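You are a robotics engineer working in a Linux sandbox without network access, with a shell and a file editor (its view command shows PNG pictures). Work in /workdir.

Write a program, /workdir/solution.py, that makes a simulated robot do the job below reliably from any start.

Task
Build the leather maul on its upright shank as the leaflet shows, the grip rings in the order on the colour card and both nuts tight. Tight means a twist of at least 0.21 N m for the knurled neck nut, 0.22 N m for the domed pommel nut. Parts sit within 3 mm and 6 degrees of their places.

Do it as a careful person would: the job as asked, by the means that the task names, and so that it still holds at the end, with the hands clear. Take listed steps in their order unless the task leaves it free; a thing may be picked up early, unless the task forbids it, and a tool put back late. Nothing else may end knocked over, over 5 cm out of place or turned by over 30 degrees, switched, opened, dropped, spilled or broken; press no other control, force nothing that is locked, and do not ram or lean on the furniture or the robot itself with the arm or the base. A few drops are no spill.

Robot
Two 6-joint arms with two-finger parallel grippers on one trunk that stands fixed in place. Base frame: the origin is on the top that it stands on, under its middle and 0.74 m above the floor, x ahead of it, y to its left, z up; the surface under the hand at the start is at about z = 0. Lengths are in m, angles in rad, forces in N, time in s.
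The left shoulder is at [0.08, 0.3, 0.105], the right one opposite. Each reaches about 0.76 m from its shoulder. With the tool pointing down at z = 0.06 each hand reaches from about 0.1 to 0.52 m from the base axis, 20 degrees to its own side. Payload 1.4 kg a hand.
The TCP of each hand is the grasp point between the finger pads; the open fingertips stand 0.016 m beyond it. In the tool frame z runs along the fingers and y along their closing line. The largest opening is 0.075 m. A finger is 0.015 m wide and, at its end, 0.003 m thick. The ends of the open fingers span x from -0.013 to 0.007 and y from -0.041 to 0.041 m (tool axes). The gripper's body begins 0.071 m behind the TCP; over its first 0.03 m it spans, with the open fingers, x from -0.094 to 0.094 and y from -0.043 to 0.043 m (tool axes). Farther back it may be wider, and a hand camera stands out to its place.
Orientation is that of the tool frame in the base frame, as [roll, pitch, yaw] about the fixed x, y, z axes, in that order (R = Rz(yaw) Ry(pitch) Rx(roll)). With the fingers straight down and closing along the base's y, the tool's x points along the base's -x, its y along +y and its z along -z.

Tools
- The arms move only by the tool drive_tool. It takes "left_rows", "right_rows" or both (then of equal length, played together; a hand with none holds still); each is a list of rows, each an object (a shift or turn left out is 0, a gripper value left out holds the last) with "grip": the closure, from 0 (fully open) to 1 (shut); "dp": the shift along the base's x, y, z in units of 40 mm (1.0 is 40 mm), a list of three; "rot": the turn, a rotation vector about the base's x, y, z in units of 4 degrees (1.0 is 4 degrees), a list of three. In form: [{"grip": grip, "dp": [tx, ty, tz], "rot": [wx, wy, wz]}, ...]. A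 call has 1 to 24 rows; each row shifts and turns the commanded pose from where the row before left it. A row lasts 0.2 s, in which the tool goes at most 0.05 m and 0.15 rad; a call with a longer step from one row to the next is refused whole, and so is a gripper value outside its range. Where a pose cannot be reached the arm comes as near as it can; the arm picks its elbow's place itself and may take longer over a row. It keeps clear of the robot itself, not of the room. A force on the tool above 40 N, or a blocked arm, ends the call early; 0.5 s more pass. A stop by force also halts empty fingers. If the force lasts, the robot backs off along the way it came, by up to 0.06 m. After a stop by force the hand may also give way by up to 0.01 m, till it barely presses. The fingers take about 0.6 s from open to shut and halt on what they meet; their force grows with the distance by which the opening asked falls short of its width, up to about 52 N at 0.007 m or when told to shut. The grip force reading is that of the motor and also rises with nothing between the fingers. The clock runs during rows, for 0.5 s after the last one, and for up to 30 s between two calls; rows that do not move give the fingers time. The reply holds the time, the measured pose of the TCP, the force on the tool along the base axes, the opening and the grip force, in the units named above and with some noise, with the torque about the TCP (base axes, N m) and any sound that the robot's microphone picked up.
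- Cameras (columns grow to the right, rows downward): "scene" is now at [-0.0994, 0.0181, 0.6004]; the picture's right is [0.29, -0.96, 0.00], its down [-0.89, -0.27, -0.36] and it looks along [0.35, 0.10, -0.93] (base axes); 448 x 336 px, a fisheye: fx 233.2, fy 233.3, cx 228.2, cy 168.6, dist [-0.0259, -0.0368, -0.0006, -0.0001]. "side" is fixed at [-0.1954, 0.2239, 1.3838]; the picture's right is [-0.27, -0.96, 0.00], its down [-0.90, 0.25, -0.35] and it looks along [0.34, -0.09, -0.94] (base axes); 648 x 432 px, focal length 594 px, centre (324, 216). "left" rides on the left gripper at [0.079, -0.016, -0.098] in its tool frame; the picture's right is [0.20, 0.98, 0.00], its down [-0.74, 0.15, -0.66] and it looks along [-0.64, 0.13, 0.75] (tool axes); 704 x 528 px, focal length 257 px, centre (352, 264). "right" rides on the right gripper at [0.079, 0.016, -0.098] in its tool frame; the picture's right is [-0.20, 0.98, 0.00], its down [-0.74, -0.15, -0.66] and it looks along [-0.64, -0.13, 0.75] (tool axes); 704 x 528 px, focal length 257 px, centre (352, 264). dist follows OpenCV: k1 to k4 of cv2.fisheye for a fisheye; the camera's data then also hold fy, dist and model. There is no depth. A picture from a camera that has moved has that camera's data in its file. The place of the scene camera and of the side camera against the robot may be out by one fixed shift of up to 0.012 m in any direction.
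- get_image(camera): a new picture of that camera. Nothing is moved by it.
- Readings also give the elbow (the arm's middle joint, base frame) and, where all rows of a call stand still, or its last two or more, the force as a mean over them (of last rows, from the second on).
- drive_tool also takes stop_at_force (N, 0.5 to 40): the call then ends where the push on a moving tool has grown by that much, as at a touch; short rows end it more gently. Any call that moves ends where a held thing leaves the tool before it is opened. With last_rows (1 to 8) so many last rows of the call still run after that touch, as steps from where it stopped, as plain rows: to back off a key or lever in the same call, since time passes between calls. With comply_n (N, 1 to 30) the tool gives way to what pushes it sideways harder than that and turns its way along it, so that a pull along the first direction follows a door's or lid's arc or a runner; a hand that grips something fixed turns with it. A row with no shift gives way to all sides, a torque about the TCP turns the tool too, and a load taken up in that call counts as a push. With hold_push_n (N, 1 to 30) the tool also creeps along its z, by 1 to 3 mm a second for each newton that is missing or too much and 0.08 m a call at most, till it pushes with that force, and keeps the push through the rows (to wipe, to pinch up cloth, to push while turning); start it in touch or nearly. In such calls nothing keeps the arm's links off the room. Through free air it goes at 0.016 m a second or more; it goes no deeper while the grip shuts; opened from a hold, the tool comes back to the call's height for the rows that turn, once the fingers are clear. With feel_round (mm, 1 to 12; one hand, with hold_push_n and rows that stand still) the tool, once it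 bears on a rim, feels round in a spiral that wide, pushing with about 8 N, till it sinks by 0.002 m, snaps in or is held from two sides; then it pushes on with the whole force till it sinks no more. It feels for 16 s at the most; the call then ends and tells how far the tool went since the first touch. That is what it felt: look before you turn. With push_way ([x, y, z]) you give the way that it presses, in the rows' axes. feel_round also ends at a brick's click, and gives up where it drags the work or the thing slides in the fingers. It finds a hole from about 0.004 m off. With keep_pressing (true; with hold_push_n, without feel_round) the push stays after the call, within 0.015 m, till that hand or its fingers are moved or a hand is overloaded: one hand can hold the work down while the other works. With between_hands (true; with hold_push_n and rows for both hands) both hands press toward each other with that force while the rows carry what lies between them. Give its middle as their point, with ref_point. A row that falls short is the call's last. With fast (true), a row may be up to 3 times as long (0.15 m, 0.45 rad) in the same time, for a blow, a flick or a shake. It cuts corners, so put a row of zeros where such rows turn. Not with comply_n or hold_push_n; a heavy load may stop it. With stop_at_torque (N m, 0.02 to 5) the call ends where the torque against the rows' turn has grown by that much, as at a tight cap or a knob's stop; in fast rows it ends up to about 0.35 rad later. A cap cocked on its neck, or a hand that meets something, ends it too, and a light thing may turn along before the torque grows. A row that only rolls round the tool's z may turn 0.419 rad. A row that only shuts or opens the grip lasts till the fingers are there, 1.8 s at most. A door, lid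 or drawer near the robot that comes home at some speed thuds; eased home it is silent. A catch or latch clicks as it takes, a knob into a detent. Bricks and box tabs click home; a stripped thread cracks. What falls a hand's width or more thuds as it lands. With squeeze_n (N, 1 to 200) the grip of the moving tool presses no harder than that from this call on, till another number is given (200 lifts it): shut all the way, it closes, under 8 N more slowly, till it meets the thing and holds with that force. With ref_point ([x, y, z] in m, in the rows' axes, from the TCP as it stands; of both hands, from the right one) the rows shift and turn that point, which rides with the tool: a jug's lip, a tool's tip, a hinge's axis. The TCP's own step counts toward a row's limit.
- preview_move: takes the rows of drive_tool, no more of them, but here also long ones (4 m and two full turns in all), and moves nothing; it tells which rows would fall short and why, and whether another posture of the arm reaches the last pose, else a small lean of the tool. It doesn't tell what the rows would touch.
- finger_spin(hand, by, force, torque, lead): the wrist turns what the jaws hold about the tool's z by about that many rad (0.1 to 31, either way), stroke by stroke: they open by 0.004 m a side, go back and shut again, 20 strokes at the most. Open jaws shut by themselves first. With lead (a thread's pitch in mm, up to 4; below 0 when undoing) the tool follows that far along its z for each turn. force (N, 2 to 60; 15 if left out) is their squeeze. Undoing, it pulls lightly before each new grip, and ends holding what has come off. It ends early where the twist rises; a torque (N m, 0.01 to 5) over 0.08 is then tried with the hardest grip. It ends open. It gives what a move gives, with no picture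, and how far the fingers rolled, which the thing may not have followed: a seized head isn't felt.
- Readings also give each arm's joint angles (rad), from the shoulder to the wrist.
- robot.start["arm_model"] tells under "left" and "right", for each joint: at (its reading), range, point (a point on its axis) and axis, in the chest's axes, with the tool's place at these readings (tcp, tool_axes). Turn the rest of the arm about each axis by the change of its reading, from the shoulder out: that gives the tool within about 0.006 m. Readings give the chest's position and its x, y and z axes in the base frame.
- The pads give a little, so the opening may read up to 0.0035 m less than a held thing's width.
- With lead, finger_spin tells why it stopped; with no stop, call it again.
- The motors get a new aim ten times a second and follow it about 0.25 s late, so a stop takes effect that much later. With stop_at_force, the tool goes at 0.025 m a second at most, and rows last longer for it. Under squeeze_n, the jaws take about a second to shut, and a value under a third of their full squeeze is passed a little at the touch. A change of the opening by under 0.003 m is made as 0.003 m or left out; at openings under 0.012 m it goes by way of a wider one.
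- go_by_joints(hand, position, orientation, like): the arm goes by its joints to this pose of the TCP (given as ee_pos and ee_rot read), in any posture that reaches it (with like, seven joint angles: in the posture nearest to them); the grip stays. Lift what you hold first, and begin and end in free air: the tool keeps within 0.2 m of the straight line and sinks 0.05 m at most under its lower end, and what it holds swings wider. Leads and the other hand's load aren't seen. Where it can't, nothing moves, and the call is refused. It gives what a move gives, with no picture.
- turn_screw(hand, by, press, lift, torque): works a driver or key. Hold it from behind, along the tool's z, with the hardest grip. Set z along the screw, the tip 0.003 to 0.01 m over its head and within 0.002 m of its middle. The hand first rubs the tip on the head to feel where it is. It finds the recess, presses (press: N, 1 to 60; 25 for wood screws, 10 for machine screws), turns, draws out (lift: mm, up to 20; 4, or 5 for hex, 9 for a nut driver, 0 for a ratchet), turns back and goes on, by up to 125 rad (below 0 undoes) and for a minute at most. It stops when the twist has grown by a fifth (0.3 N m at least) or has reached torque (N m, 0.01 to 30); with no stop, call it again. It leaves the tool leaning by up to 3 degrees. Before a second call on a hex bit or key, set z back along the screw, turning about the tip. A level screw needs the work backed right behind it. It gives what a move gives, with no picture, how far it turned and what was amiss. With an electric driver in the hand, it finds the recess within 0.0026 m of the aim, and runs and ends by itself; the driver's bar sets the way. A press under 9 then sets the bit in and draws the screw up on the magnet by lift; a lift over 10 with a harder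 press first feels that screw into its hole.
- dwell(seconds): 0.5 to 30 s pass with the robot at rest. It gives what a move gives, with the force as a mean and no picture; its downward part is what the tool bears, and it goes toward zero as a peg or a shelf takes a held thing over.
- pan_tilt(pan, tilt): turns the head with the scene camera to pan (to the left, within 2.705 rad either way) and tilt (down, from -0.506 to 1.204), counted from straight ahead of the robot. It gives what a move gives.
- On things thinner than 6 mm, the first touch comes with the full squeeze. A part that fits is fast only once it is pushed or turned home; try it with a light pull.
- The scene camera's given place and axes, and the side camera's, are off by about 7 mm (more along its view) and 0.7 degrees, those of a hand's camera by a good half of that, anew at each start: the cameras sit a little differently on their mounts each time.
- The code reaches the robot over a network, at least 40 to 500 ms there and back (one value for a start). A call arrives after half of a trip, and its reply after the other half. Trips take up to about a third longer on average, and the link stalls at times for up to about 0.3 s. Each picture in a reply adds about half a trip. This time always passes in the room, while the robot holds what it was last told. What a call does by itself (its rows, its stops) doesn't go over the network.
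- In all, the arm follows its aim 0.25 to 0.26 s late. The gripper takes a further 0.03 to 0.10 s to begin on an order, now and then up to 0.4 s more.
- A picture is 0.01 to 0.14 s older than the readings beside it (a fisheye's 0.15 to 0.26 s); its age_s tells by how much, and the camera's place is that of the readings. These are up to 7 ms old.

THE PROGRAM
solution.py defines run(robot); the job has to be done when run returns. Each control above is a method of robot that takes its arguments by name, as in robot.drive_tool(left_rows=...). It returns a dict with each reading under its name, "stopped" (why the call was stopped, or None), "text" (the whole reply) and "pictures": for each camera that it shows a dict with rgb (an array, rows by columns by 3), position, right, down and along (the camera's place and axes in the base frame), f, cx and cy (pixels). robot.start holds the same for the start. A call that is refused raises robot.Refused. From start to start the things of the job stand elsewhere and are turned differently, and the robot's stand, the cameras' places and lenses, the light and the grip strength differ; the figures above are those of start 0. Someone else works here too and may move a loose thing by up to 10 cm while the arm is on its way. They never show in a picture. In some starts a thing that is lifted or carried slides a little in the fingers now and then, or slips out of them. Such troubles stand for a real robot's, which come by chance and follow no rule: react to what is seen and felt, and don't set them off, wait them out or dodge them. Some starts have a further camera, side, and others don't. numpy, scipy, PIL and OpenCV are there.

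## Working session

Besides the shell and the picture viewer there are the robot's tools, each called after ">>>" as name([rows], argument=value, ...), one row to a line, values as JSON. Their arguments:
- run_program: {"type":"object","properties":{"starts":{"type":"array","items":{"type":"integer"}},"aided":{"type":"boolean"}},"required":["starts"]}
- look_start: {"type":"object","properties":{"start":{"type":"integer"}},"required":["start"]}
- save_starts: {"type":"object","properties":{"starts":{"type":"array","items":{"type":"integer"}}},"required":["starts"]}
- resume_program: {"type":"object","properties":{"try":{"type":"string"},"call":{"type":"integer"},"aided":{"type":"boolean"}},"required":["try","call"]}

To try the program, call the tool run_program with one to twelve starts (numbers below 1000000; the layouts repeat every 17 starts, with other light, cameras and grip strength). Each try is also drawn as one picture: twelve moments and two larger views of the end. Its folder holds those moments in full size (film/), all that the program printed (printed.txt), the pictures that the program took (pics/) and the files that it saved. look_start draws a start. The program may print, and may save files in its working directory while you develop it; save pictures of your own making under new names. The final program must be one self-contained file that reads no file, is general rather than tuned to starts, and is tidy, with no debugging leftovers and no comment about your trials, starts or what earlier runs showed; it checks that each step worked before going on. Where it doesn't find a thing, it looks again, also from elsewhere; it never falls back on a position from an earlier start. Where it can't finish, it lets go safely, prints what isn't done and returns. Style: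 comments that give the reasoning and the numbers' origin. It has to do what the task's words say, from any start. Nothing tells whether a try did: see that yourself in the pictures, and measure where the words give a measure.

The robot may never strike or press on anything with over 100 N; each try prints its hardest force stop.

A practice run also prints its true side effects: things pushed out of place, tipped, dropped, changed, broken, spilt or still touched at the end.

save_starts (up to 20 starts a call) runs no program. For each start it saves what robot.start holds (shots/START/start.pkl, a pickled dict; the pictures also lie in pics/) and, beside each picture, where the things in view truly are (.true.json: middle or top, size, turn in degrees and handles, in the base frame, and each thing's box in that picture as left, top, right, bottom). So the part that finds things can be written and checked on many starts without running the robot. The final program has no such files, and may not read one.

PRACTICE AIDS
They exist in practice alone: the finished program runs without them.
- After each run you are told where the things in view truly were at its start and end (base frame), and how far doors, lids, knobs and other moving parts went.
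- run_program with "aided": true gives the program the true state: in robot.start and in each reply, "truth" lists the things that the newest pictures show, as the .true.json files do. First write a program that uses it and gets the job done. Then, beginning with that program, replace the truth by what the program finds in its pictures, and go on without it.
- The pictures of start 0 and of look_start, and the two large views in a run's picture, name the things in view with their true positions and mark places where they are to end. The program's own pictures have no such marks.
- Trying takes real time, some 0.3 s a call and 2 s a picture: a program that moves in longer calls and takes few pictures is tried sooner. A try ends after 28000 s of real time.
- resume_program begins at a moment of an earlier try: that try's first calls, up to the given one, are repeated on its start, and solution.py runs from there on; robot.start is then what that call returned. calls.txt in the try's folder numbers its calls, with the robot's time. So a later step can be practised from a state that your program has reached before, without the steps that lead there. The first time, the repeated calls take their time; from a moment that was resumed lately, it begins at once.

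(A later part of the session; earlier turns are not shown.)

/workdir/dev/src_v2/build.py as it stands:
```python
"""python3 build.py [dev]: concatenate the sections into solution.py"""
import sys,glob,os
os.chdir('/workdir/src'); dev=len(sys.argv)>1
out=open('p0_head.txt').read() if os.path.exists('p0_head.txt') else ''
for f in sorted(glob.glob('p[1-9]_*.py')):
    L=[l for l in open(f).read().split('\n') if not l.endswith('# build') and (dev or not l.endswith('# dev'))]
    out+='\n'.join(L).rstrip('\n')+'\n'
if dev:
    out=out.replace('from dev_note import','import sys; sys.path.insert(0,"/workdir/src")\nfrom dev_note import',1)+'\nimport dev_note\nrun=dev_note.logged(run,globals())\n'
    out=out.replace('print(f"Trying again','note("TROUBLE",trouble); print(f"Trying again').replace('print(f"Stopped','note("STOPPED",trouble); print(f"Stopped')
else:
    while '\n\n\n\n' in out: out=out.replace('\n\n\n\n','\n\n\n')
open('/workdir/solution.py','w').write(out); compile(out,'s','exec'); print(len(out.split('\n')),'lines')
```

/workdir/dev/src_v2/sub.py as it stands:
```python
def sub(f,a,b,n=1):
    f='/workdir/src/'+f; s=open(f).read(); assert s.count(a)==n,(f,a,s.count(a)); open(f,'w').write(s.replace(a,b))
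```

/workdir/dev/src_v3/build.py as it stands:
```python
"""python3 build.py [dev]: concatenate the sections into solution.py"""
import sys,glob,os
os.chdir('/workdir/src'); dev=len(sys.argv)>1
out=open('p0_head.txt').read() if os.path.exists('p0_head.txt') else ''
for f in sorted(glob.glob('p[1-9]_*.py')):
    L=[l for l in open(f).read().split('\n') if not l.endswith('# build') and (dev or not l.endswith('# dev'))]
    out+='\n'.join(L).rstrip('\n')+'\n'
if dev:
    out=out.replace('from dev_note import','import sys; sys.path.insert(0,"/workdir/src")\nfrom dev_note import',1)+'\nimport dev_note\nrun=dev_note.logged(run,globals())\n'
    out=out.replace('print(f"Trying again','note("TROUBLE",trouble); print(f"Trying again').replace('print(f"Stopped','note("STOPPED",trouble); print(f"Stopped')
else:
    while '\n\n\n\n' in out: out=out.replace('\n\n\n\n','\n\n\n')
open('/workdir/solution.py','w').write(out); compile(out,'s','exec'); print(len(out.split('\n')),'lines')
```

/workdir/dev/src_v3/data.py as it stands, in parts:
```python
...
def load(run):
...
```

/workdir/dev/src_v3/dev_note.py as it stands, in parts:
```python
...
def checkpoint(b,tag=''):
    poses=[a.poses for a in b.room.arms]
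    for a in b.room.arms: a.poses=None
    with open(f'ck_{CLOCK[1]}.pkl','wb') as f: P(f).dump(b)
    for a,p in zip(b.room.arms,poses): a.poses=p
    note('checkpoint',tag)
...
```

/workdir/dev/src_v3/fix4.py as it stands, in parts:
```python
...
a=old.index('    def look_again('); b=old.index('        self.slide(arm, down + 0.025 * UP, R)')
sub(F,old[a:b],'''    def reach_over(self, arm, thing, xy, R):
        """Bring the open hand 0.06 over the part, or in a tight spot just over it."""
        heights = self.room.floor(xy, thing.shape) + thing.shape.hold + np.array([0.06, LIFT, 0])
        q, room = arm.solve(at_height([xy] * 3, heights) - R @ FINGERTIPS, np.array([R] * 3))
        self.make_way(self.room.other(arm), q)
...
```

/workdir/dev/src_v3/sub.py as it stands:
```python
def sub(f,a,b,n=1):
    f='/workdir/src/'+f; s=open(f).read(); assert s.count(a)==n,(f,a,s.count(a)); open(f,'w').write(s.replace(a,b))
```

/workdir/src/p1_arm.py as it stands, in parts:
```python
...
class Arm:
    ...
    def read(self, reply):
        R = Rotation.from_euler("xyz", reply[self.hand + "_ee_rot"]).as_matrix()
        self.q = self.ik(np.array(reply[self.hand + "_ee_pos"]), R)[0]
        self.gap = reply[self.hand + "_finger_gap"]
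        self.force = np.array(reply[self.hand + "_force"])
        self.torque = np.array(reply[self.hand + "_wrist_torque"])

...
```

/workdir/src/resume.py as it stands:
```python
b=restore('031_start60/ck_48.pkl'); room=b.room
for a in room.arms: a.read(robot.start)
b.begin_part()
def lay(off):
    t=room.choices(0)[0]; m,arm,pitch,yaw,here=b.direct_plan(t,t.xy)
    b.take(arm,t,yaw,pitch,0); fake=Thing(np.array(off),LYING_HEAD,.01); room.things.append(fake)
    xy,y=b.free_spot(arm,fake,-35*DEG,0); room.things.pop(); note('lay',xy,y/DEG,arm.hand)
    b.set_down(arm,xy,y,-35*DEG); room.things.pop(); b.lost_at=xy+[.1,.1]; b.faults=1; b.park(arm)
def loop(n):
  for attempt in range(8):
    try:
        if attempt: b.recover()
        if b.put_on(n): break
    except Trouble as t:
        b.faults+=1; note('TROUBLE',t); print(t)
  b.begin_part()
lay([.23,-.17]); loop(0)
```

>>> run_program(starts=[121,130,131,136])

```text
start 121: the program ran to its end; ended at 2134 s after 910 calls; force stops 0; side effects: none; picture: runs/033_start121/film.png
truly, at the start (base frame, m): maul head middle [0.239, 0.142, 0.03], turned 40.0 degrees; wide brass washer middle [0.166, 0.026, 0.004], turned -8.0 degrees; leather grip ring middle [0.232, -0.024, 0.005], turned 77.0 degrees; leather grip ring middle [0.133, 0.24, 0.005], turned 98.0 degrees; leather grip ring middle [0.191, -0.181, 0.005], turned 82.0 degrees; leather grip ring middle [0.331, 0.36, 0.005], turned 130.0 degrees; leather grip ring middle [0.249, 0.231, 0.005], turned 44.0 degrees; leather grip ring middle [0.306, -0.204, 0.005], turned -89.0 degrees; leather grip ring middle [0.34, -0.13, 0.005], turned -31.0 degrees; leather grip ring middle [0.401, -0.038, 0.005], turned 154.0 degrees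; leather grip ring middle [0.472, 0.051, 0.005], turned 124.0 degrees; small brass washer middle [0.395, -0.321, 0.004], turned 101.0 degrees; knurled neck nut middle [0.137, -0.085, 0.007], turned -55.0 degrees; domed pommel nut middle [0.417, -0.109, 0.011], turned -25.0 degrees; colour card middle [0.539, 0.269, 0.068], turned -107.0 degrees; leaflet middle [0.586, -0.221, 0.133], turned -90.0 degrees
truly, at the end (base frame, m): maul head middle [0.341, 0.021, 0.132], turned 47.0 degrees; wide brass washer middle [0.166, 0.026, 0.004], turned -8.0 degrees; leather grip ring middle [0.232, -0.024, 0.005], turned 77.0 degrees; leather grip ring middle [0.133, 0.24, 0.005], turned 98.0 degrees; leather grip ring middle [0.191, -0.181, 0.005], turned 82.0 degrees; leather grip ring middle [0.331, 0.36, 0.005], turned 130.0 degrees; leather grip ring middle [0.249, 0.231, 0.005], turned 44.0 degrees; leather grip ring middle [0.306, -0.204, 0.005], turned -89.0 degrees; leather grip ring middle [0.34, -0.13, 0.005], turned -31.0 degrees; leather grip ring middle [0.401, -0.038, 0.005], turned 154.0 degrees; leather grip ring middle [0.472, 0.051, 0.005], turned 124.0 degrees; small brass washer middle [0.395, -0.321, 0.004], turned 101.0 degrees; knurled neck nut middle [0.137, -0.085, 0.007], turned -55.0 degrees; domed pommel nut middle [0.417, -0.109, 0.011], turned -25.0 degrees; colour card middle [0.539, 0.269, 0.068], turned -107.0 degrees; maul shank middle [0.338, 0.017, 0.112], turned -90.0 degrees
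Trying again: the head is not on the shank.
Trying again: the head is nowhere to be seen.
Trying again: the head is not on the shank.
Trying again: the head is nowhere to be seen.
Trying again: the head is not on the shank.
Trying again: the head is nowhere to be seen.
Trying again: the head is not on the shank.
Trying again: the head is nowhere to be seen.
Trying again: the head is not on the shank.
Trying again: the head is nowhere to be seen.
Trying again: the head is not on the shank.
Trying again: the head is nowhere to be seen.
Trying again: the head is not on the shank.
Trying again: the head is nowhere to be seen.
Stopped: the head could not be put on. Not done: head, wide washer, neck nut, ring, ring, ring, ring, ring, ring, ring, ring, ring, small washer, pommel nut.

start 130: the program ran to its end; ended at 1768 s after 861 calls; force stops 0; side effects: none; picture: runs/033_start130/film.png
truly, at the start (base frame, m): maul head middle [0.24, 0.085, 0.03], turned -54.0 degrees; wide brass washer middle [0.423, 0.137, 0.004], turned -96.0 degrees; leather grip ring middle [0.206, -0.326, 0.005], turned -14.0 degrees; leather grip ring middle [0.502, 0.216, 0.005], turned -112.0 degrees; leather grip ring middle [0.273, -0.178, 0.005], turned 121.0 degrees; leather grip ring middle [0.351, 0.281, 0.005], turned -110.0 degrees; leather grip ring middle [0.344, 0.349, 0.005], turned 68.0 degrees; leather grip ring middle [0.431, -0.168, 0.005], turned 67.0 degrees; leather grip ring middle [0.357, -0.163, 0.005], turned -98.0 degrees; leather grip ring middle [0.312, -0.241, 0.005], turned 131.0 degrees; leather grip ring middle [0.398, 0.204, 0.005], turned -157.0 degrees; small brass washer middle [0.398, -0.081, 0.004], turned 158.0 degrees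; knurled neck nut middle [0.158, -0.26, 0.007], turned -112.0 degrees; domed pommel nut middle [0.423, 0.035, 0.011], turned -88.0 degrees; leaflet middle [0.594, -0.218, 0.133], turned -91.0 degrees; colour card middle [0.626, 0.14, 0.068], turned -98.0 degrees
truly, at the end (base frame, m): maul head middle [0.33, 0.01, 0.05], turned -72.0 degrees; wide brass washer middle [0.33, 0.01, 0.084], turned -129.0 degrees; leather grip ring middle [0.33, 0.01, 0.157], turned 126.0 degrees; leather grip ring middle [0.33, 0.01, 0.117], turned -149.0 degrees; leather grip ring middle [0.33, 0.01, 0.167], turned 138.0 degrees; leather grip ring middle [0.33, 0.01, 0.137], turned 25.0 degrees; leather grip ring middle [0.331, 0.01, 0.147], turned 9.0 degrees; leather grip ring middle [0.33, 0.01, 0.107], turned 97.0 degrees; leather grip ring middle [0.33, 0.01, 0.127], turned -90.0 degrees; leather grip ring middle [0.33, 0.01, 0.177], turned 160.0 degrees; leather grip ring middle [0.33, 0.01, 0.187], turned 170.0 degrees; small brass washer middle [0.331, 0.01, 0.195], turned 130.0 degrees; knurled neck nut middle [0.33, 0.01, 0.095], turned -14.0 degrees; domed pommel nut middle [0.33, 0.01, 0.21], turned -43.0 degrees; maul shank middle [0.33, 0.01, 0.11], turned -91.0 degrees
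Trying again: the right arm was stopped (stopped in row 5 (right hand): the held thing left the tool; the commanded pose is now the measured one).
Trying again: the left arm was stopped (stopped in row 4 (left hand): the held thing left the tool; the commanded pose is now the measured one).
Trying again: the ring is no longer where it was.

start 131: the program ran to its end; ended at 1068 s after 586 calls; force stops 0; side effects: none; picture: runs/033_start131/film.png
truly, at the start (base frame, m): maul head middle [0.377, 0.168, 0.03], turned 76.0 degrees; wide brass washer middle [0.263, 0.327, 0.004], turned -28.0 degrees; leather grip ring middle [0.138, -0.323, 0.005], turned 166.0 degrees; leather grip ring middle [0.258, 0.092, 0.005], turned -47.0 degrees; leather grip ring middle [0.15, -0.083, 0.005], turned -26.0 degrees; leather grip ring middle [0.348, -0.114, 0.005], turned -39.0 degrees; leather grip ring middle [0.465, 0.166, 0.005], turned -109.0 degrees; leather grip ring middle [0.533, 0.093, 0.005], turned -179.0 degrees; leather grip ring middle [0.14, 0.195, 0.005], turned -62.0 degrees; leather grip ring middle [0.384, -0.206, 0.005], turned 47.0 degrees; leather grip ring middle [0.425, 0.072, 0.005], turned 155.0 degrees; small brass washer middle [0.281, -0.128, 0.004], turned 41.0 degrees; knurled neck nut middle [0.208, 0.15, 0.007], turned -16.0 degrees; domed pommel nut middle [0.181, 0.069, 0.011], turned -71.0 degrees; leaflet middle [0.578, -0.242, 0.133], turned -88.0 degrees; colour card middle [0.612, 0.227, 0.068], turned -87.0 degrees
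truly, at the end (base frame, m): maul head middle [0.33, 0.009, 0.05], turned 30.0 degrees; wide brass washer middle [0.33, 0.01, 0.084], turned 146.0 degrees; leather grip ring middle [0.138, -0.323, 0.005], turned 166.0 degrees; leather grip ring middle [0.248, 0.027, 0.005], turned -27.0 degrees; leather grip ring middle [0.331, 0.01, 0.127], turned 7.0 degrees; leather grip ring middle [0.33, 0.01, 0.107], turned -23.0 degrees; leather grip ring middle [0.33, 0.01, 0.147], turned -138.0 degrees; leather grip ring middle [0.33, 0.01, 0.137], turned 151.0 degrees; leather grip ring middle [0.14, 0.195, 0.005], turned -62.0 degrees; leather grip ring middle [0.33, 0.01, 0.117], turned 104.0 degrees; leather grip ring middle [0.425, 0.072, 0.005], turned 155.0 degrees; small brass washer middle [0.281, -0.128, 0.004], turned 41.0 degrees; knurled neck nut middle [0.33, 0.01, 0.095], turned -55.0 degrees; domed pommel nut middle [0.181, 0.069, 0.011], turned -71.0 degrees; maul shank middle [0.33, 0.01, 0.11], turned -91.0 degrees; leaflet middle [0.578, -0.242, 0.133], turned -88.0 degrees
d (right hand out of reach, approached as far as the arm can: row 1 (row 1: the arm would meet the robot's body; short by 0.013 m and 0.0 rad)).
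Trying again: the right arm was stopped (right hand out of reach, approached as far as the arm can: row 1 (row 1: the arm would meet the robot's body; short by 0.013 m and 0.0 rad)).
Trying again: the right arm was stopped (right hand out of reach, approached as far as the arm can: row 1 (row 1: the arm would meet the robot's body; short by 0.013 m and 0.0 rad)).
Trying again: the right arm was stopped (right hand out of reach, approached as far as the arm can: row 1 (row 1: the arm would meet the robot's body; short by 0.014 m and 0.0 rad)).
Trying again: the right arm was stopped (right hand out of reach, approached as far as the arm can: row 1 (row 1: the arm would meet the robot's body; short by 0.013 m and 0.0 rad)).
Trying again: the right arm was stopped (right hand out of reach, approached as far as the arm can: row 1 (row 1: the arm would meet the robot's body; short by 0.013 m and 0.0 rad)).
Trying again: the right arm was stopped (right hand out of reach, approached as far as the arm can: row 1 (row 1: the arm would meet the robot's body; short by 0.014 m and 0.0 rad)).
Trying again: the right arm was stopped (right hand out of reach, approached as far as the arm can: row 1 (row 1: the arm would meet the robot's body; short by 0.013 m and 0.0 rad)).
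Stopped: the ring could not be put on. Not done: ring, ring, ring, ring, small washer, pommel nut.
While clearing the hands: the right arm was stopped (right hand out of reach, approached as far as the arm can: row 1 (row 1: the arm would meet the robot's body; short by 0.013 m and 0.0 rad)).
While clearing the hands: the right arm was stopped (right hand out of reach, approached as far as the arm can: row 1 (row 1: the arm would meet the robot's body; short by 0.014 m and 0.0 rad)).
While clearing the hands: the right arm was stopped (right hand out of reach, approached as far as the arm can: row 1 (row 1: the arm would meet the robot's body; short by 0.013 m and 0.0 rad)).
While clearing the hands: the right arm was stopped (right hand out of reach, approached as far as the arm can: row 1 (row 1: the arm would meet the robot's body; short by 0.014 m and 0.0 rad)).
While clearing the hands: the right arm was stopped (right hand out of reach, approached as far as the arm can: row 1 (row 1: the arm would meet the robot's body; short by 0.013 m and 0.0 rad)).

start 136: the program ran to its end; ended at 1310 s after 751 calls; force stops 0; side effects: none; picture: runs/033_start136/film.png
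truly, at the start (base frame, m): maul head middle [0.38, 0.026, 0.03], turned 109.0 degrees; wide brass washer middle [0.238, 0.388, 0.004], turned 100.0 degrees; leather grip ring middle [0.274, -0.277, 0.005], turned 88.0 degrees; leather grip ring middle [0.303, 0.229, 0.005], turned -41.0 degrees; leather grip ring middle [0.251, -0.084, 0.005], turned 87.0 degrees; leather grip ring middle [0.48, 0.016, 0.005], turned 152.0 degrees; leather grip ring middle [0.252, 0.16, 0.005], turned 106.0 degrees; leather grip ring middle [0.024, -0.145, 0.005], turned 115.0 degrees; leather grip ring middle [0.133, 0.181, 0.005], turned 146.0 degrees; leather grip ring middle [0.248, -0.142, 0.005], turned -154.0 degrees; leather grip ring middle [0.375, 0.152, 0.005], turned -72.0 degrees; small brass washer middle [0.141, -0.277, 0.004], turned -141.0 degrees; knurled neck nut middle [0.275, -0.212, 0.007], turned -41.0 degrees; domed pommel nut middle [0.154, 0.087, 0.011], turned 161.0 degrees; colour card middle [0.473, 0.358, 0.068], turned -107.0 degrees; leaflet middle [0.521, -0.262, 0.133], turned -91.0 degrees
truly, at the end (base frame, m): maul head middle [0.28, 0.06, 0.05], turned 99.0 degrees; wide brass washer middle [0.28, 0.06, 0.084], turned -82.0 degrees; leather grip ring middle [0.28, 0.06, 0.107], turned 160.0 degrees; leather grip ring middle [0.28, 0.06, 0.177], turned -75.0 degrees; leather grip ring middle [0.28, 0.06, 0.127], turned 94.0 degrees; leather grip ring middle [0.28, 0.06, 0.137], turned 138.0 degrees; leather grip ring middle [0.28, 0.06, 0.147], turned 114.0 degrees; leather grip ring middle [0.28, 0.06, 0.157], turned 141.0 degrees; leather grip ring middle [0.28, 0.06, 0.167], turned 58.0 degrees; leather grip ring middle [0.28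, 0.06, 0.117], turned -143.0 degrees; leather grip ring middle [0.28, 0.06, 0.187], turned -99.0 degrees; small brass washer middle [0.28, 0.06, 0.195], turned -45.0 degrees; knurled neck nut middle [0.28, 0.06, 0.095], turned -45.0 degrees; domed pommel nut middle [0.28, 0.06, 0.21], turned 119.0 degrees; colour card middle [0.473, 0.358, 0.068], turned -107.0 degrees; leaflet middle [0.521, -0.262, 0.133], turned -91.0 degrees
```

View /workdir/runs/033_start121/film.png

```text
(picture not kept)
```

```bash
cd /workdir/runs; ls 033_start121 033_start131; sed -n 48,90p 033_start121/calls.txt | tr '\n' ';'; ls 033_start121/pics/*.png | xargs -n1 basename | sort -n | sed -n 18,34p | tr '\n' ' '; head -12 033_start131/printed.txt | cut -c1-220
```

```text
033_start121:
calls.txt
film
film.png
pics
printed.txt
solution.py

033_start131:
calls.txt
film
film.png
pics
printed.txt
solution.py
48 101.0 s drive_tool;49 106.1 s drive_tool;50 106.2 s get_image;51 107.8 s drive_tool;52 112.5 s drive_tool;53 114.5 s drive_tool;54 114.6 s get_image;55 118.0 s drive_tool;56 119.4 s drive_tool;57 120.4 s drive_tool;58 122.0 s drive_tool;59 123.2 s drive_tool;60 124.6 s drive_tool;61 126.2 s drive_tool;62 128.6 s drive_tool;63 130.4 s drive_tool;64 134.0 s drive_tool;65 135.0 s drive_tool;66 135.1 s get_image;67 135.3 s get_image;68 136.7 s drive_tool;69 136.8 s get_image;70 137.0 s get_image;71 138.5 s drive_tool;72 139.5 s drive_tool;73 142.5 s drive_tool;74 144.5 s drive_tool;75 146.5 s drive_tool;76 148.5 s drive_tool;77 150.5 s drive_tool;78 152.5 s drive_tool;79 154.5 s drive_tool;80 155.5 s drive_tool;81 157.3 s drive_tool;82 157.4 s get_image;83 161.0 s drive_tool;84 161.1 s get_image;85 163.8 s drive_tool;86 166.4 s drive_tool;87 166.5 s get_image;88 170.3 s drive_tool;89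 170.4 s get_image;90 172.5 s drive_tool;058_right.png 061_right.png 065_left.png 071_right.png 085_right.png 086_left.png 089_right.png 090_left.png 104_right.png 107_left.png 110_right.png 113_left.png 115_right.png 125_left.png 127_left.png 133_scene.png 135_left.png Trying again: the left arm was stopped (stopped in row 4 (left hand): the held thing left the tool; the commanded pose is now the measured one).
Trying again: the left arm was stopped (stopped in row 9 (left hand): the held thing left the tool; the commanded pose is now the measured one).
Trying again: the left arm was stopped (stopped in row 4 (left hand): the held thing left the tool; the commanded pose is now the measured one).
Trying again: the fingers do not get down beside the ring.
Trying again: the fingers do not get down beside the ring.
Trying again: the right arm was stopped (right hand out of reach, approached as far as the arm can: row 2 (row 2: the arm would meet the robot's body; short by 0.005 m and 0.0 rad)).
Trying again: the right arm was stopped (right hand out of reach, approached as far as the arm can: row 1 (row 1: the arm would meet the robot's body; short by 0.014 m and 0.0 rad)).
Trying again: the right arm was stopped (right hand out of reach, approached as far as the arm can: row 1 (row 1: the arm would meet the robot's body; short by 0.013 m and 0.0 rad)).
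Trying again: the right arm was stopped (right hand out of reach, approached as far as the arm can: row 1 (row 1: the arm would meet the robot's body; short by 0.014 m and 0.0 rad)).
Trying again: the right arm was stopped (right hand out of reach, approached as far as the arm can: row 1 (row 1: the arm would meet the robot's body; short by 0.011 m and 0.0 rad)).
Trying again: the right arm was stopped (right hand out of reach, approached as far as the arm can: row 1 (row 1: the arm would meet the robot's body; short by 0.013 m and 0.0 rad)).
Trying again: the right arm was stopped (right hand out of reach, approached as far as the arm can: row 1 (row 1: the arm would meet the robot's body; short by 0.013 m and 0.0 rad)).
```

```bash
cd /workdir/runs/033_start121/pics; python3 -c "
import cv2,numpy as np,json
T=[]
for n in ['089_right','090_left','104_right','107_left','110_right','113_left']:
    im=cv2.imread(n+'.png'); cv2.putText(im,n,(5,30),0,1,(0,255,255),2); T.append(cv2.resize(im,(469,352))); print(n,json.load(open(n+'.json'))['position'])
cv2.imwrite('/workdir/view/a.png',np.vstack([np.hstack(T[:3]),np.hstack(T[3:])]))"
```

```text
089_right [0.2265, -0.0763, 0.2663]
090_left [0.1369, 0.1425, 0.2795]
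104_right [0.178, -0.1267, 0.0925]
107_left [0.3151, 0.1832, 0.1173]
110_right [0.2795, -0.139, 0.1192]
113_left [0.4197, 0.183, 0.1212]
```

View /workdir/view/a.png

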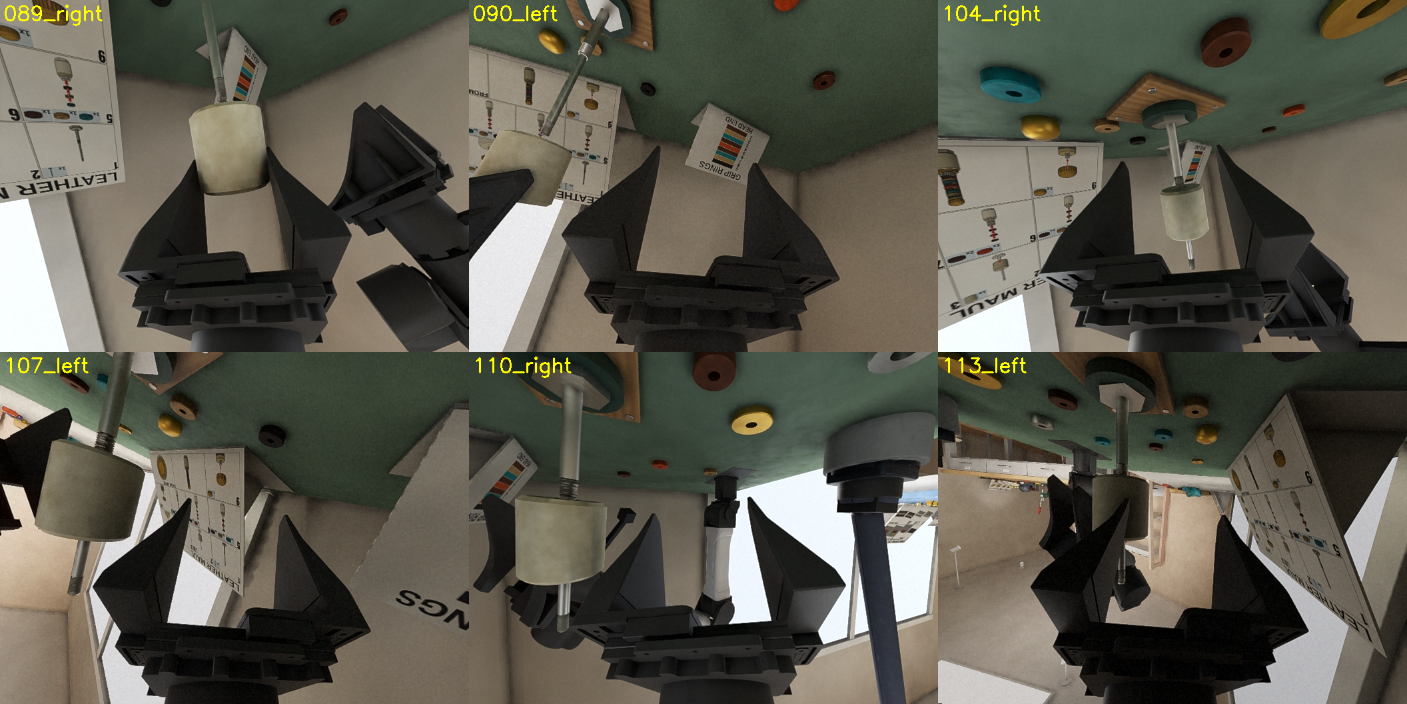

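```bash
cd /workdir/src; cat dev_note.py | cut -c1-220; grep -h "let down" ../runs/0[23]*/notes.txt | awk '$6>150' | cut -c1-80 | head -50
```

```text
import numpy as np
np.set_printoptions(precision=2,suppress=True,linewidth=190)
CLOCK=[0,0]; NOTES=[]; QUIET=[False]
def note(*a):
    a=[(round(float(x),3) if isinstance(x,(float,np.floating)) else x) for x in a]
    s=f'[{CLOCK[0]:.0f}s #{CLOCK[1]}] '+' '.join(str(x).replace('\n','') for x in a); NOTES.append(s)
    if not QUIET[0]: print(s)
import pickle,cv2
TRUTH=[None]; DUMPS=[]; LAST={}
def _pack(view):
    return dict(p=view.p,R=view.R,f=view.f,centre=view.centre,hand=view.arm.hand,q=view.q,pic=LAST.get('n'),truth=TRUTH[0],clock=tuple(CLOCK))
def dump(view,arm,room,rod,part,rise):
    p,R=arm.tool(view.q if view.arm is arm else None)
    DUMPS.append(dict(_pack(view),kind='align',worker=arm.hand,tool=(p,R),gap=arm.gap,shape=arm.load.shape.name,load=(arm.load.centre.copy(),arm.load.axes.copy()),xy=room.plate.xy.copy(),built=room.built,rod=rod,part=par
def dump_seat(view,room,index,shift):
    DUMPS.append(dict(_pack(view),kind='seat',xy=room.plate.xy.copy(),index=index,shift=shift))
def true_state(b,arm):
    if not LAST.get('aided'): return
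    T=b.robot.get_image(camera=arm.hand).get('truth') or []
    sh=[t for t in T if 'shank' in t['name']]; hi=[t for t in T if t['centre'][2]>.21]
    if sh and hi:
        p,R=arm.tool(); h=np.cross(R[:,1],[0,0,1]); d=np.array(hi[0]['centre'])-[*sh[0]['centre'][:2],.211+arm.load.shape.middle]
        note('   TRUE along,side,up',np.array([d@h,d@R[:,1],d[2]])*1e3,'tilt',hi[0]['tilt'],'model up',((p+R@arm.load.centre)[2]-.211-arm.load.shape.middle)*1e3)
def true_nut(b,arm,shape):
    T=[t for t in b.robot.log[-1][2].get('truth') or [] if shape.name.split()[0] in t['name'] or 'shank' in t['name']]
    if T: note('   TRUE nut',[(t['centre'][2],t['yaw'],t['tilt']) for t in T])
class Log:
    def __init__(s,robot):
        s.r=robot; s.start=robot.start; s.Refused=robot.Refused; s.log=[('start',{},s.strip(robot.start))]; LAST['aided']='truth' in robot.start; LAST['n']=0
    def strip(s,r):
        r=dict(r); r['pictures']={c:{k:v for k,v in p.items() if k!='rgb'} for c,p in r.get('pictures',{}).items()}; return r
    def __getattr__(s,n):
        f=getattr(s.r,n)
        def g(**kw):
            r=f(**kw); s.log.append((n,kw,s.strip(r))); CLOCK[0]=r.get('clock',CLOCK[0]); CLOCK[1]+=1
            if r.get('pictures'): LAST['n']+=1; TRUTH[0]=r.get('truth')
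            ex=[l for l in r.get('text','').split('\n') if l and not l.startswith(('stops so far','clock','left_','right_','chest','head pan')) and 'joints allow' not in l]
            if ex and n!='get_image': note('   !',n,' '.join(ex)[:300])
            return r
        return g
import copyreg,os
G={}
class P(pickle.Pickler):
    def persistent_id(s,o):
        if isinstance(o,Log): return 'robot'
        if type(o).__name__=='Shape':
            return [k for k,v in G.items() if v is o][0]
        if isinstance(o,type) and G.get(o.__name__) is o and o.__name__!='Rotation': return o.__name__
    def reducer_override(s,o):
        if not isinstance(o,type) and G.get(type(o).__name__) is type(o): return (blank,(type(o),),o.__dict__)
        return NotImplemented
def blank(c): return object.__new__(c)
class U(pickle.Unpickler):
    def persistent_load(s,k): return G[k]
def checkpoint(b,tag=''):
    poses=[a.poses for a in b.room.arms]
    for a in b.room.arms: a.poses=None
    with open(f'ck_{CLOCK[1]}.pkl','wb') as f: P(f).dump(b)
    for a,p in zip(b.room.arms,poses): a.poses=p
    note('checkpoint',tag)
def restore(path,g,robot=None):
    G.update(g); G['robot']=robot
    b=U(open(path,'rb')).load()
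    for a in b.room.arms: a.poses=a._free_poses()
    CLOCK[1]=int(path.split('_')[-1][:-4])
    return b
def logged(fn,g):
    def run(robot):
        import traceback,time
        L=Log(robot); QUIET[0]=True; G.update(g); t0=time.time()
        try:
            if 'arm_model' in robot.start and not robot.start.get('clock'): fn(L)
            else:
                g['note']=note; exec(open('/workdir/src/resume.py').read(),dict(g,robot=L,restore=lambda p:restore('/workdir/runs/'+p,g,L),LAST=LAST))
        except Exception: note(traceback.format_exc().replace('\n',' | ')); print(traceback.format_exc()[-900:])
        finally:
            pickle.dump(L.log,open('log.pkl','wb')); pickle.dump(DUMPS,open('dumps.pkl','wb')); open('notes.txt','w').write('\n'.join(NOTES)+'\n'); print('end',CLOCK,LAST['n'],round(time.time()-t0))
    return run
[180s #79] let down 185.722 189.0 [-0.1 -0.6 -1.3]
[189s #80] let down 189.029 189.0 [ 1.1  0.2 -0.7]
[148s #77] let down 188.651 189.0 [-0.6 -0.6  0.9]
[172s #84] let down 188.347 189.0 [-0.2  0.  -0.8]
[187s #80] let down 187.691 189.0 [ 0.8 -0.4  0.4]
[163s #84] let down 188.596 189.0 [-0.3 -1.  -1.1]
[179s #89] let down 189.043 189.0 [-0.1  0.7 -0.9]
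[169s #82] let down 186.673 189.0 [ 2.1 -0.5 -0.6]
[194s #81] let down 187.162 189.0 [ 1.3 -0.4 -0.7]
[200s #100] let down 186.604 189.0 [ 0.2 -0.1 -2.2]
[166s #84] let down 187.711 189.0 [-0.7  0.6 -1.5]
[193s #84] let down 187.019 189.0 [ 1.2  1.2 -1.5]
[174s #79] let down 188.958 189.0 [-0.6  0.6 -1.2]
[162s #81] let down 186.475 189.0 [ 0.   0.5 -2.2]
[188s #78] let down 188.701 189.0 [-0.2 -1.1 -0.6]
[149s #81] let down 189.286 189.0 [-0.3  0.  -1.2]
[190s #79] let down 187.668 189.0 [-0.1  0.2 -1.4]
[168s #83] let down 189.122 189.0 [ 0.4 -0.1 -1.2]
[181s #84] let down 187.585 189.0 [-0.3  0.1 -1.1]
[156s #75] let down 188.69 189.0 [ 0.  -0.1 -1. ]
[169s #80] let down 186.233 189.0 [ 0.7  0.4 -1.7]
[154s #77] let down 187.035 189.0 [ 1.  -0.2 -0.5]
[175s #86] let down 183.54 189.0 [-6.8 -3.6  8.5]
[165s #78] let down 185.782 189.0 [0.4 1.  0.7]
[624s #292] let down 188.766 189.0 [ 0.8 -0.3 -0.7]
```

```bash
cd /workdir/src; python3 - <<'E'
from sub import sub
sub('dev_note.py','''def checkpoint(b,tag=''):
''','''def checkpoint(b,tag=''):
    if os.path.exists('/workdir/src/stop_after') and b.done>int(open('/workdir/src/stop_after').read()): raise KeyError('stop')
''')
E
echo 0 > stop_after; cat > resume.py <<'E'
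s=robot.start
print({k:s[k] for k in('right_ee_pos','right_ee_rot','right_force','right_finger_gap')},[(t['name'],t['centre'],t['tilt']) for t in s['truth'] if 'maul' in t['name']])
E
python3 build.py dev; grep -l "183.54" ../runs/0*/notes.txt
```

```text
2176 lines
../runs/031_start67/notes.txt
```

>>> run_program(starts=[121], aided=true)

```text
start 121: the program ran to its end; ended at 165 s after 89 calls; force stops 0; side effects: none; picture: runs/034_start121/film.png
truly, at the start (base frame, m): maul head middle [0.239, 0.142, 0.03], turned 40.0 degrees; wide brass washer middle [0.166, 0.026, 0.004], turned -8.0 degrees; leather grip ring middle [0.232, -0.024, 0.005], turned 77.0 degrees; leather grip ring middle [0.133, 0.24, 0.005], turned 98.0 degrees; leather grip ring middle [0.191, -0.181, 0.005], turned 82.0 degrees; leather grip ring middle [0.331, 0.36, 0.005], turned 130.0 degrees; leather grip ring middle [0.249, 0.231, 0.005], turned 44.0 degrees; leather grip ring middle [0.306, -0.204, 0.005], turned -89.0 degrees; leather grip ring middle [0.34, -0.13, 0.005], turned -31.0 degrees; leather grip ring middle [0.401, -0.038, 0.005], turned 154.0 degrees; leather grip ring middle [0.472, 0.051, 0.005], turned 124.0 degrees; small brass washer middle [0.395, -0.321, 0.004], turned 101.0 degrees; knurled neck nut middle [0.137, -0.085, 0.007], turned -55.0 degrees; domed pommel nut middle [0.417, -0.109, 0.011], turned -25.0 degrees; colour card middle [0.539, 0.269, 0.068], turned -107.0 degrees; leaflet middle [0.586, -0.221, 0.133], turned -90.0 degrees
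truly, at the end (base frame, m): maul head middle [0.333, 0.013, 0.052], turned 46.0 degrees; wide brass washer middle [0.166, 0.026, 0.004], turned -8.0 degrees; leather grip ring middle [0.232, -0.024, 0.005], turned 77.0 degrees; leather grip ring middle [0.133, 0.24, 0.005], turned 98.0 degrees; leather grip ring middle [0.191, -0.181, 0.005], turned 82.0 degrees; leather grip ring middle [0.331, 0.36, 0.005], turned 130.0 degrees; leather grip ring middle [0.249, 0.231, 0.005], turned 44.0 degrees; leather grip ring middle [0.306, -0.204, 0.005], turned -89.0 degrees; leather grip ring middle [0.34, -0.13, 0.005], turned -31.0 degrees; leather grip ring middle [0.401, -0.038, 0.005], turned 154.0 degrees; leather grip ring middle [0.472, 0.051, 0.005], turned 124.0 degrees; small brass washer middle [0.395, -0.321, 0.004], turned 101.0 degrees; knurled neck nut middle [0.137, -0.085, 0.007], turned -55.0 degrees; domed pommel nut middle [0.417, -0.109, 0.011], turned -25.0 degrees; maul shank middle [0.337, 0.017, 0.112], turned -90.0 degrees; leaflet middle [0.586, -0.221, 0.133], turned -90.0 degrees
Traceback (most recent call last):
  File "/workdir/src/dev_note.py", line 73, in run
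    if 'arm_model' in robot.start and not robot.start.get('clock'): fn(L)
                                                                    ~~^^^
  File "solution.py", line 2165, in run
    builder.build()
    ~~~~~~~~~~~~~^^
  File "solution.py", line 2146, in build
    checkpoint(self, self.done)  # dev
    ~~~~~~~~~~^^^^^^^^^^^^^^^^^
  File "/workdir/src/dev_note.py", line 56, in checkpoint
    if os.path.exists('/workdir/src/stop_after') and b.done>int(open('/workdir/src/stop_after').read()): raise KeyError('stop')
                                                                                                         ^^^^^^^^^^^^^^^^^^^^^^
KeyError: 'stop'

end [165.1, 89] 21 68
```

```bash
cd /workdir; ls; ls runs | tail -20; wc -l src/p*
```

```text
dev
pics
runs
shots
solution.py
src
start0
view
025_start45
025_start46
025_start50
026_start0
027_start36
028_start36
029_start36
030_start36
031_start53
031_start60
031_start62
031_start63
031_start67
031_start68
032_start60
033_start121
033_start130
033_start131
033_start136
034_start121
    13 src/p0_head.txt
   241 src/p1_arm.py
   162 src/p2_room.py
   333 src/p3_see.py
   326 src/p4_map.py
   172 src/p5_move.py
   221 src/p6_look.py
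   709 src/p7_job.py
  2177 total
```

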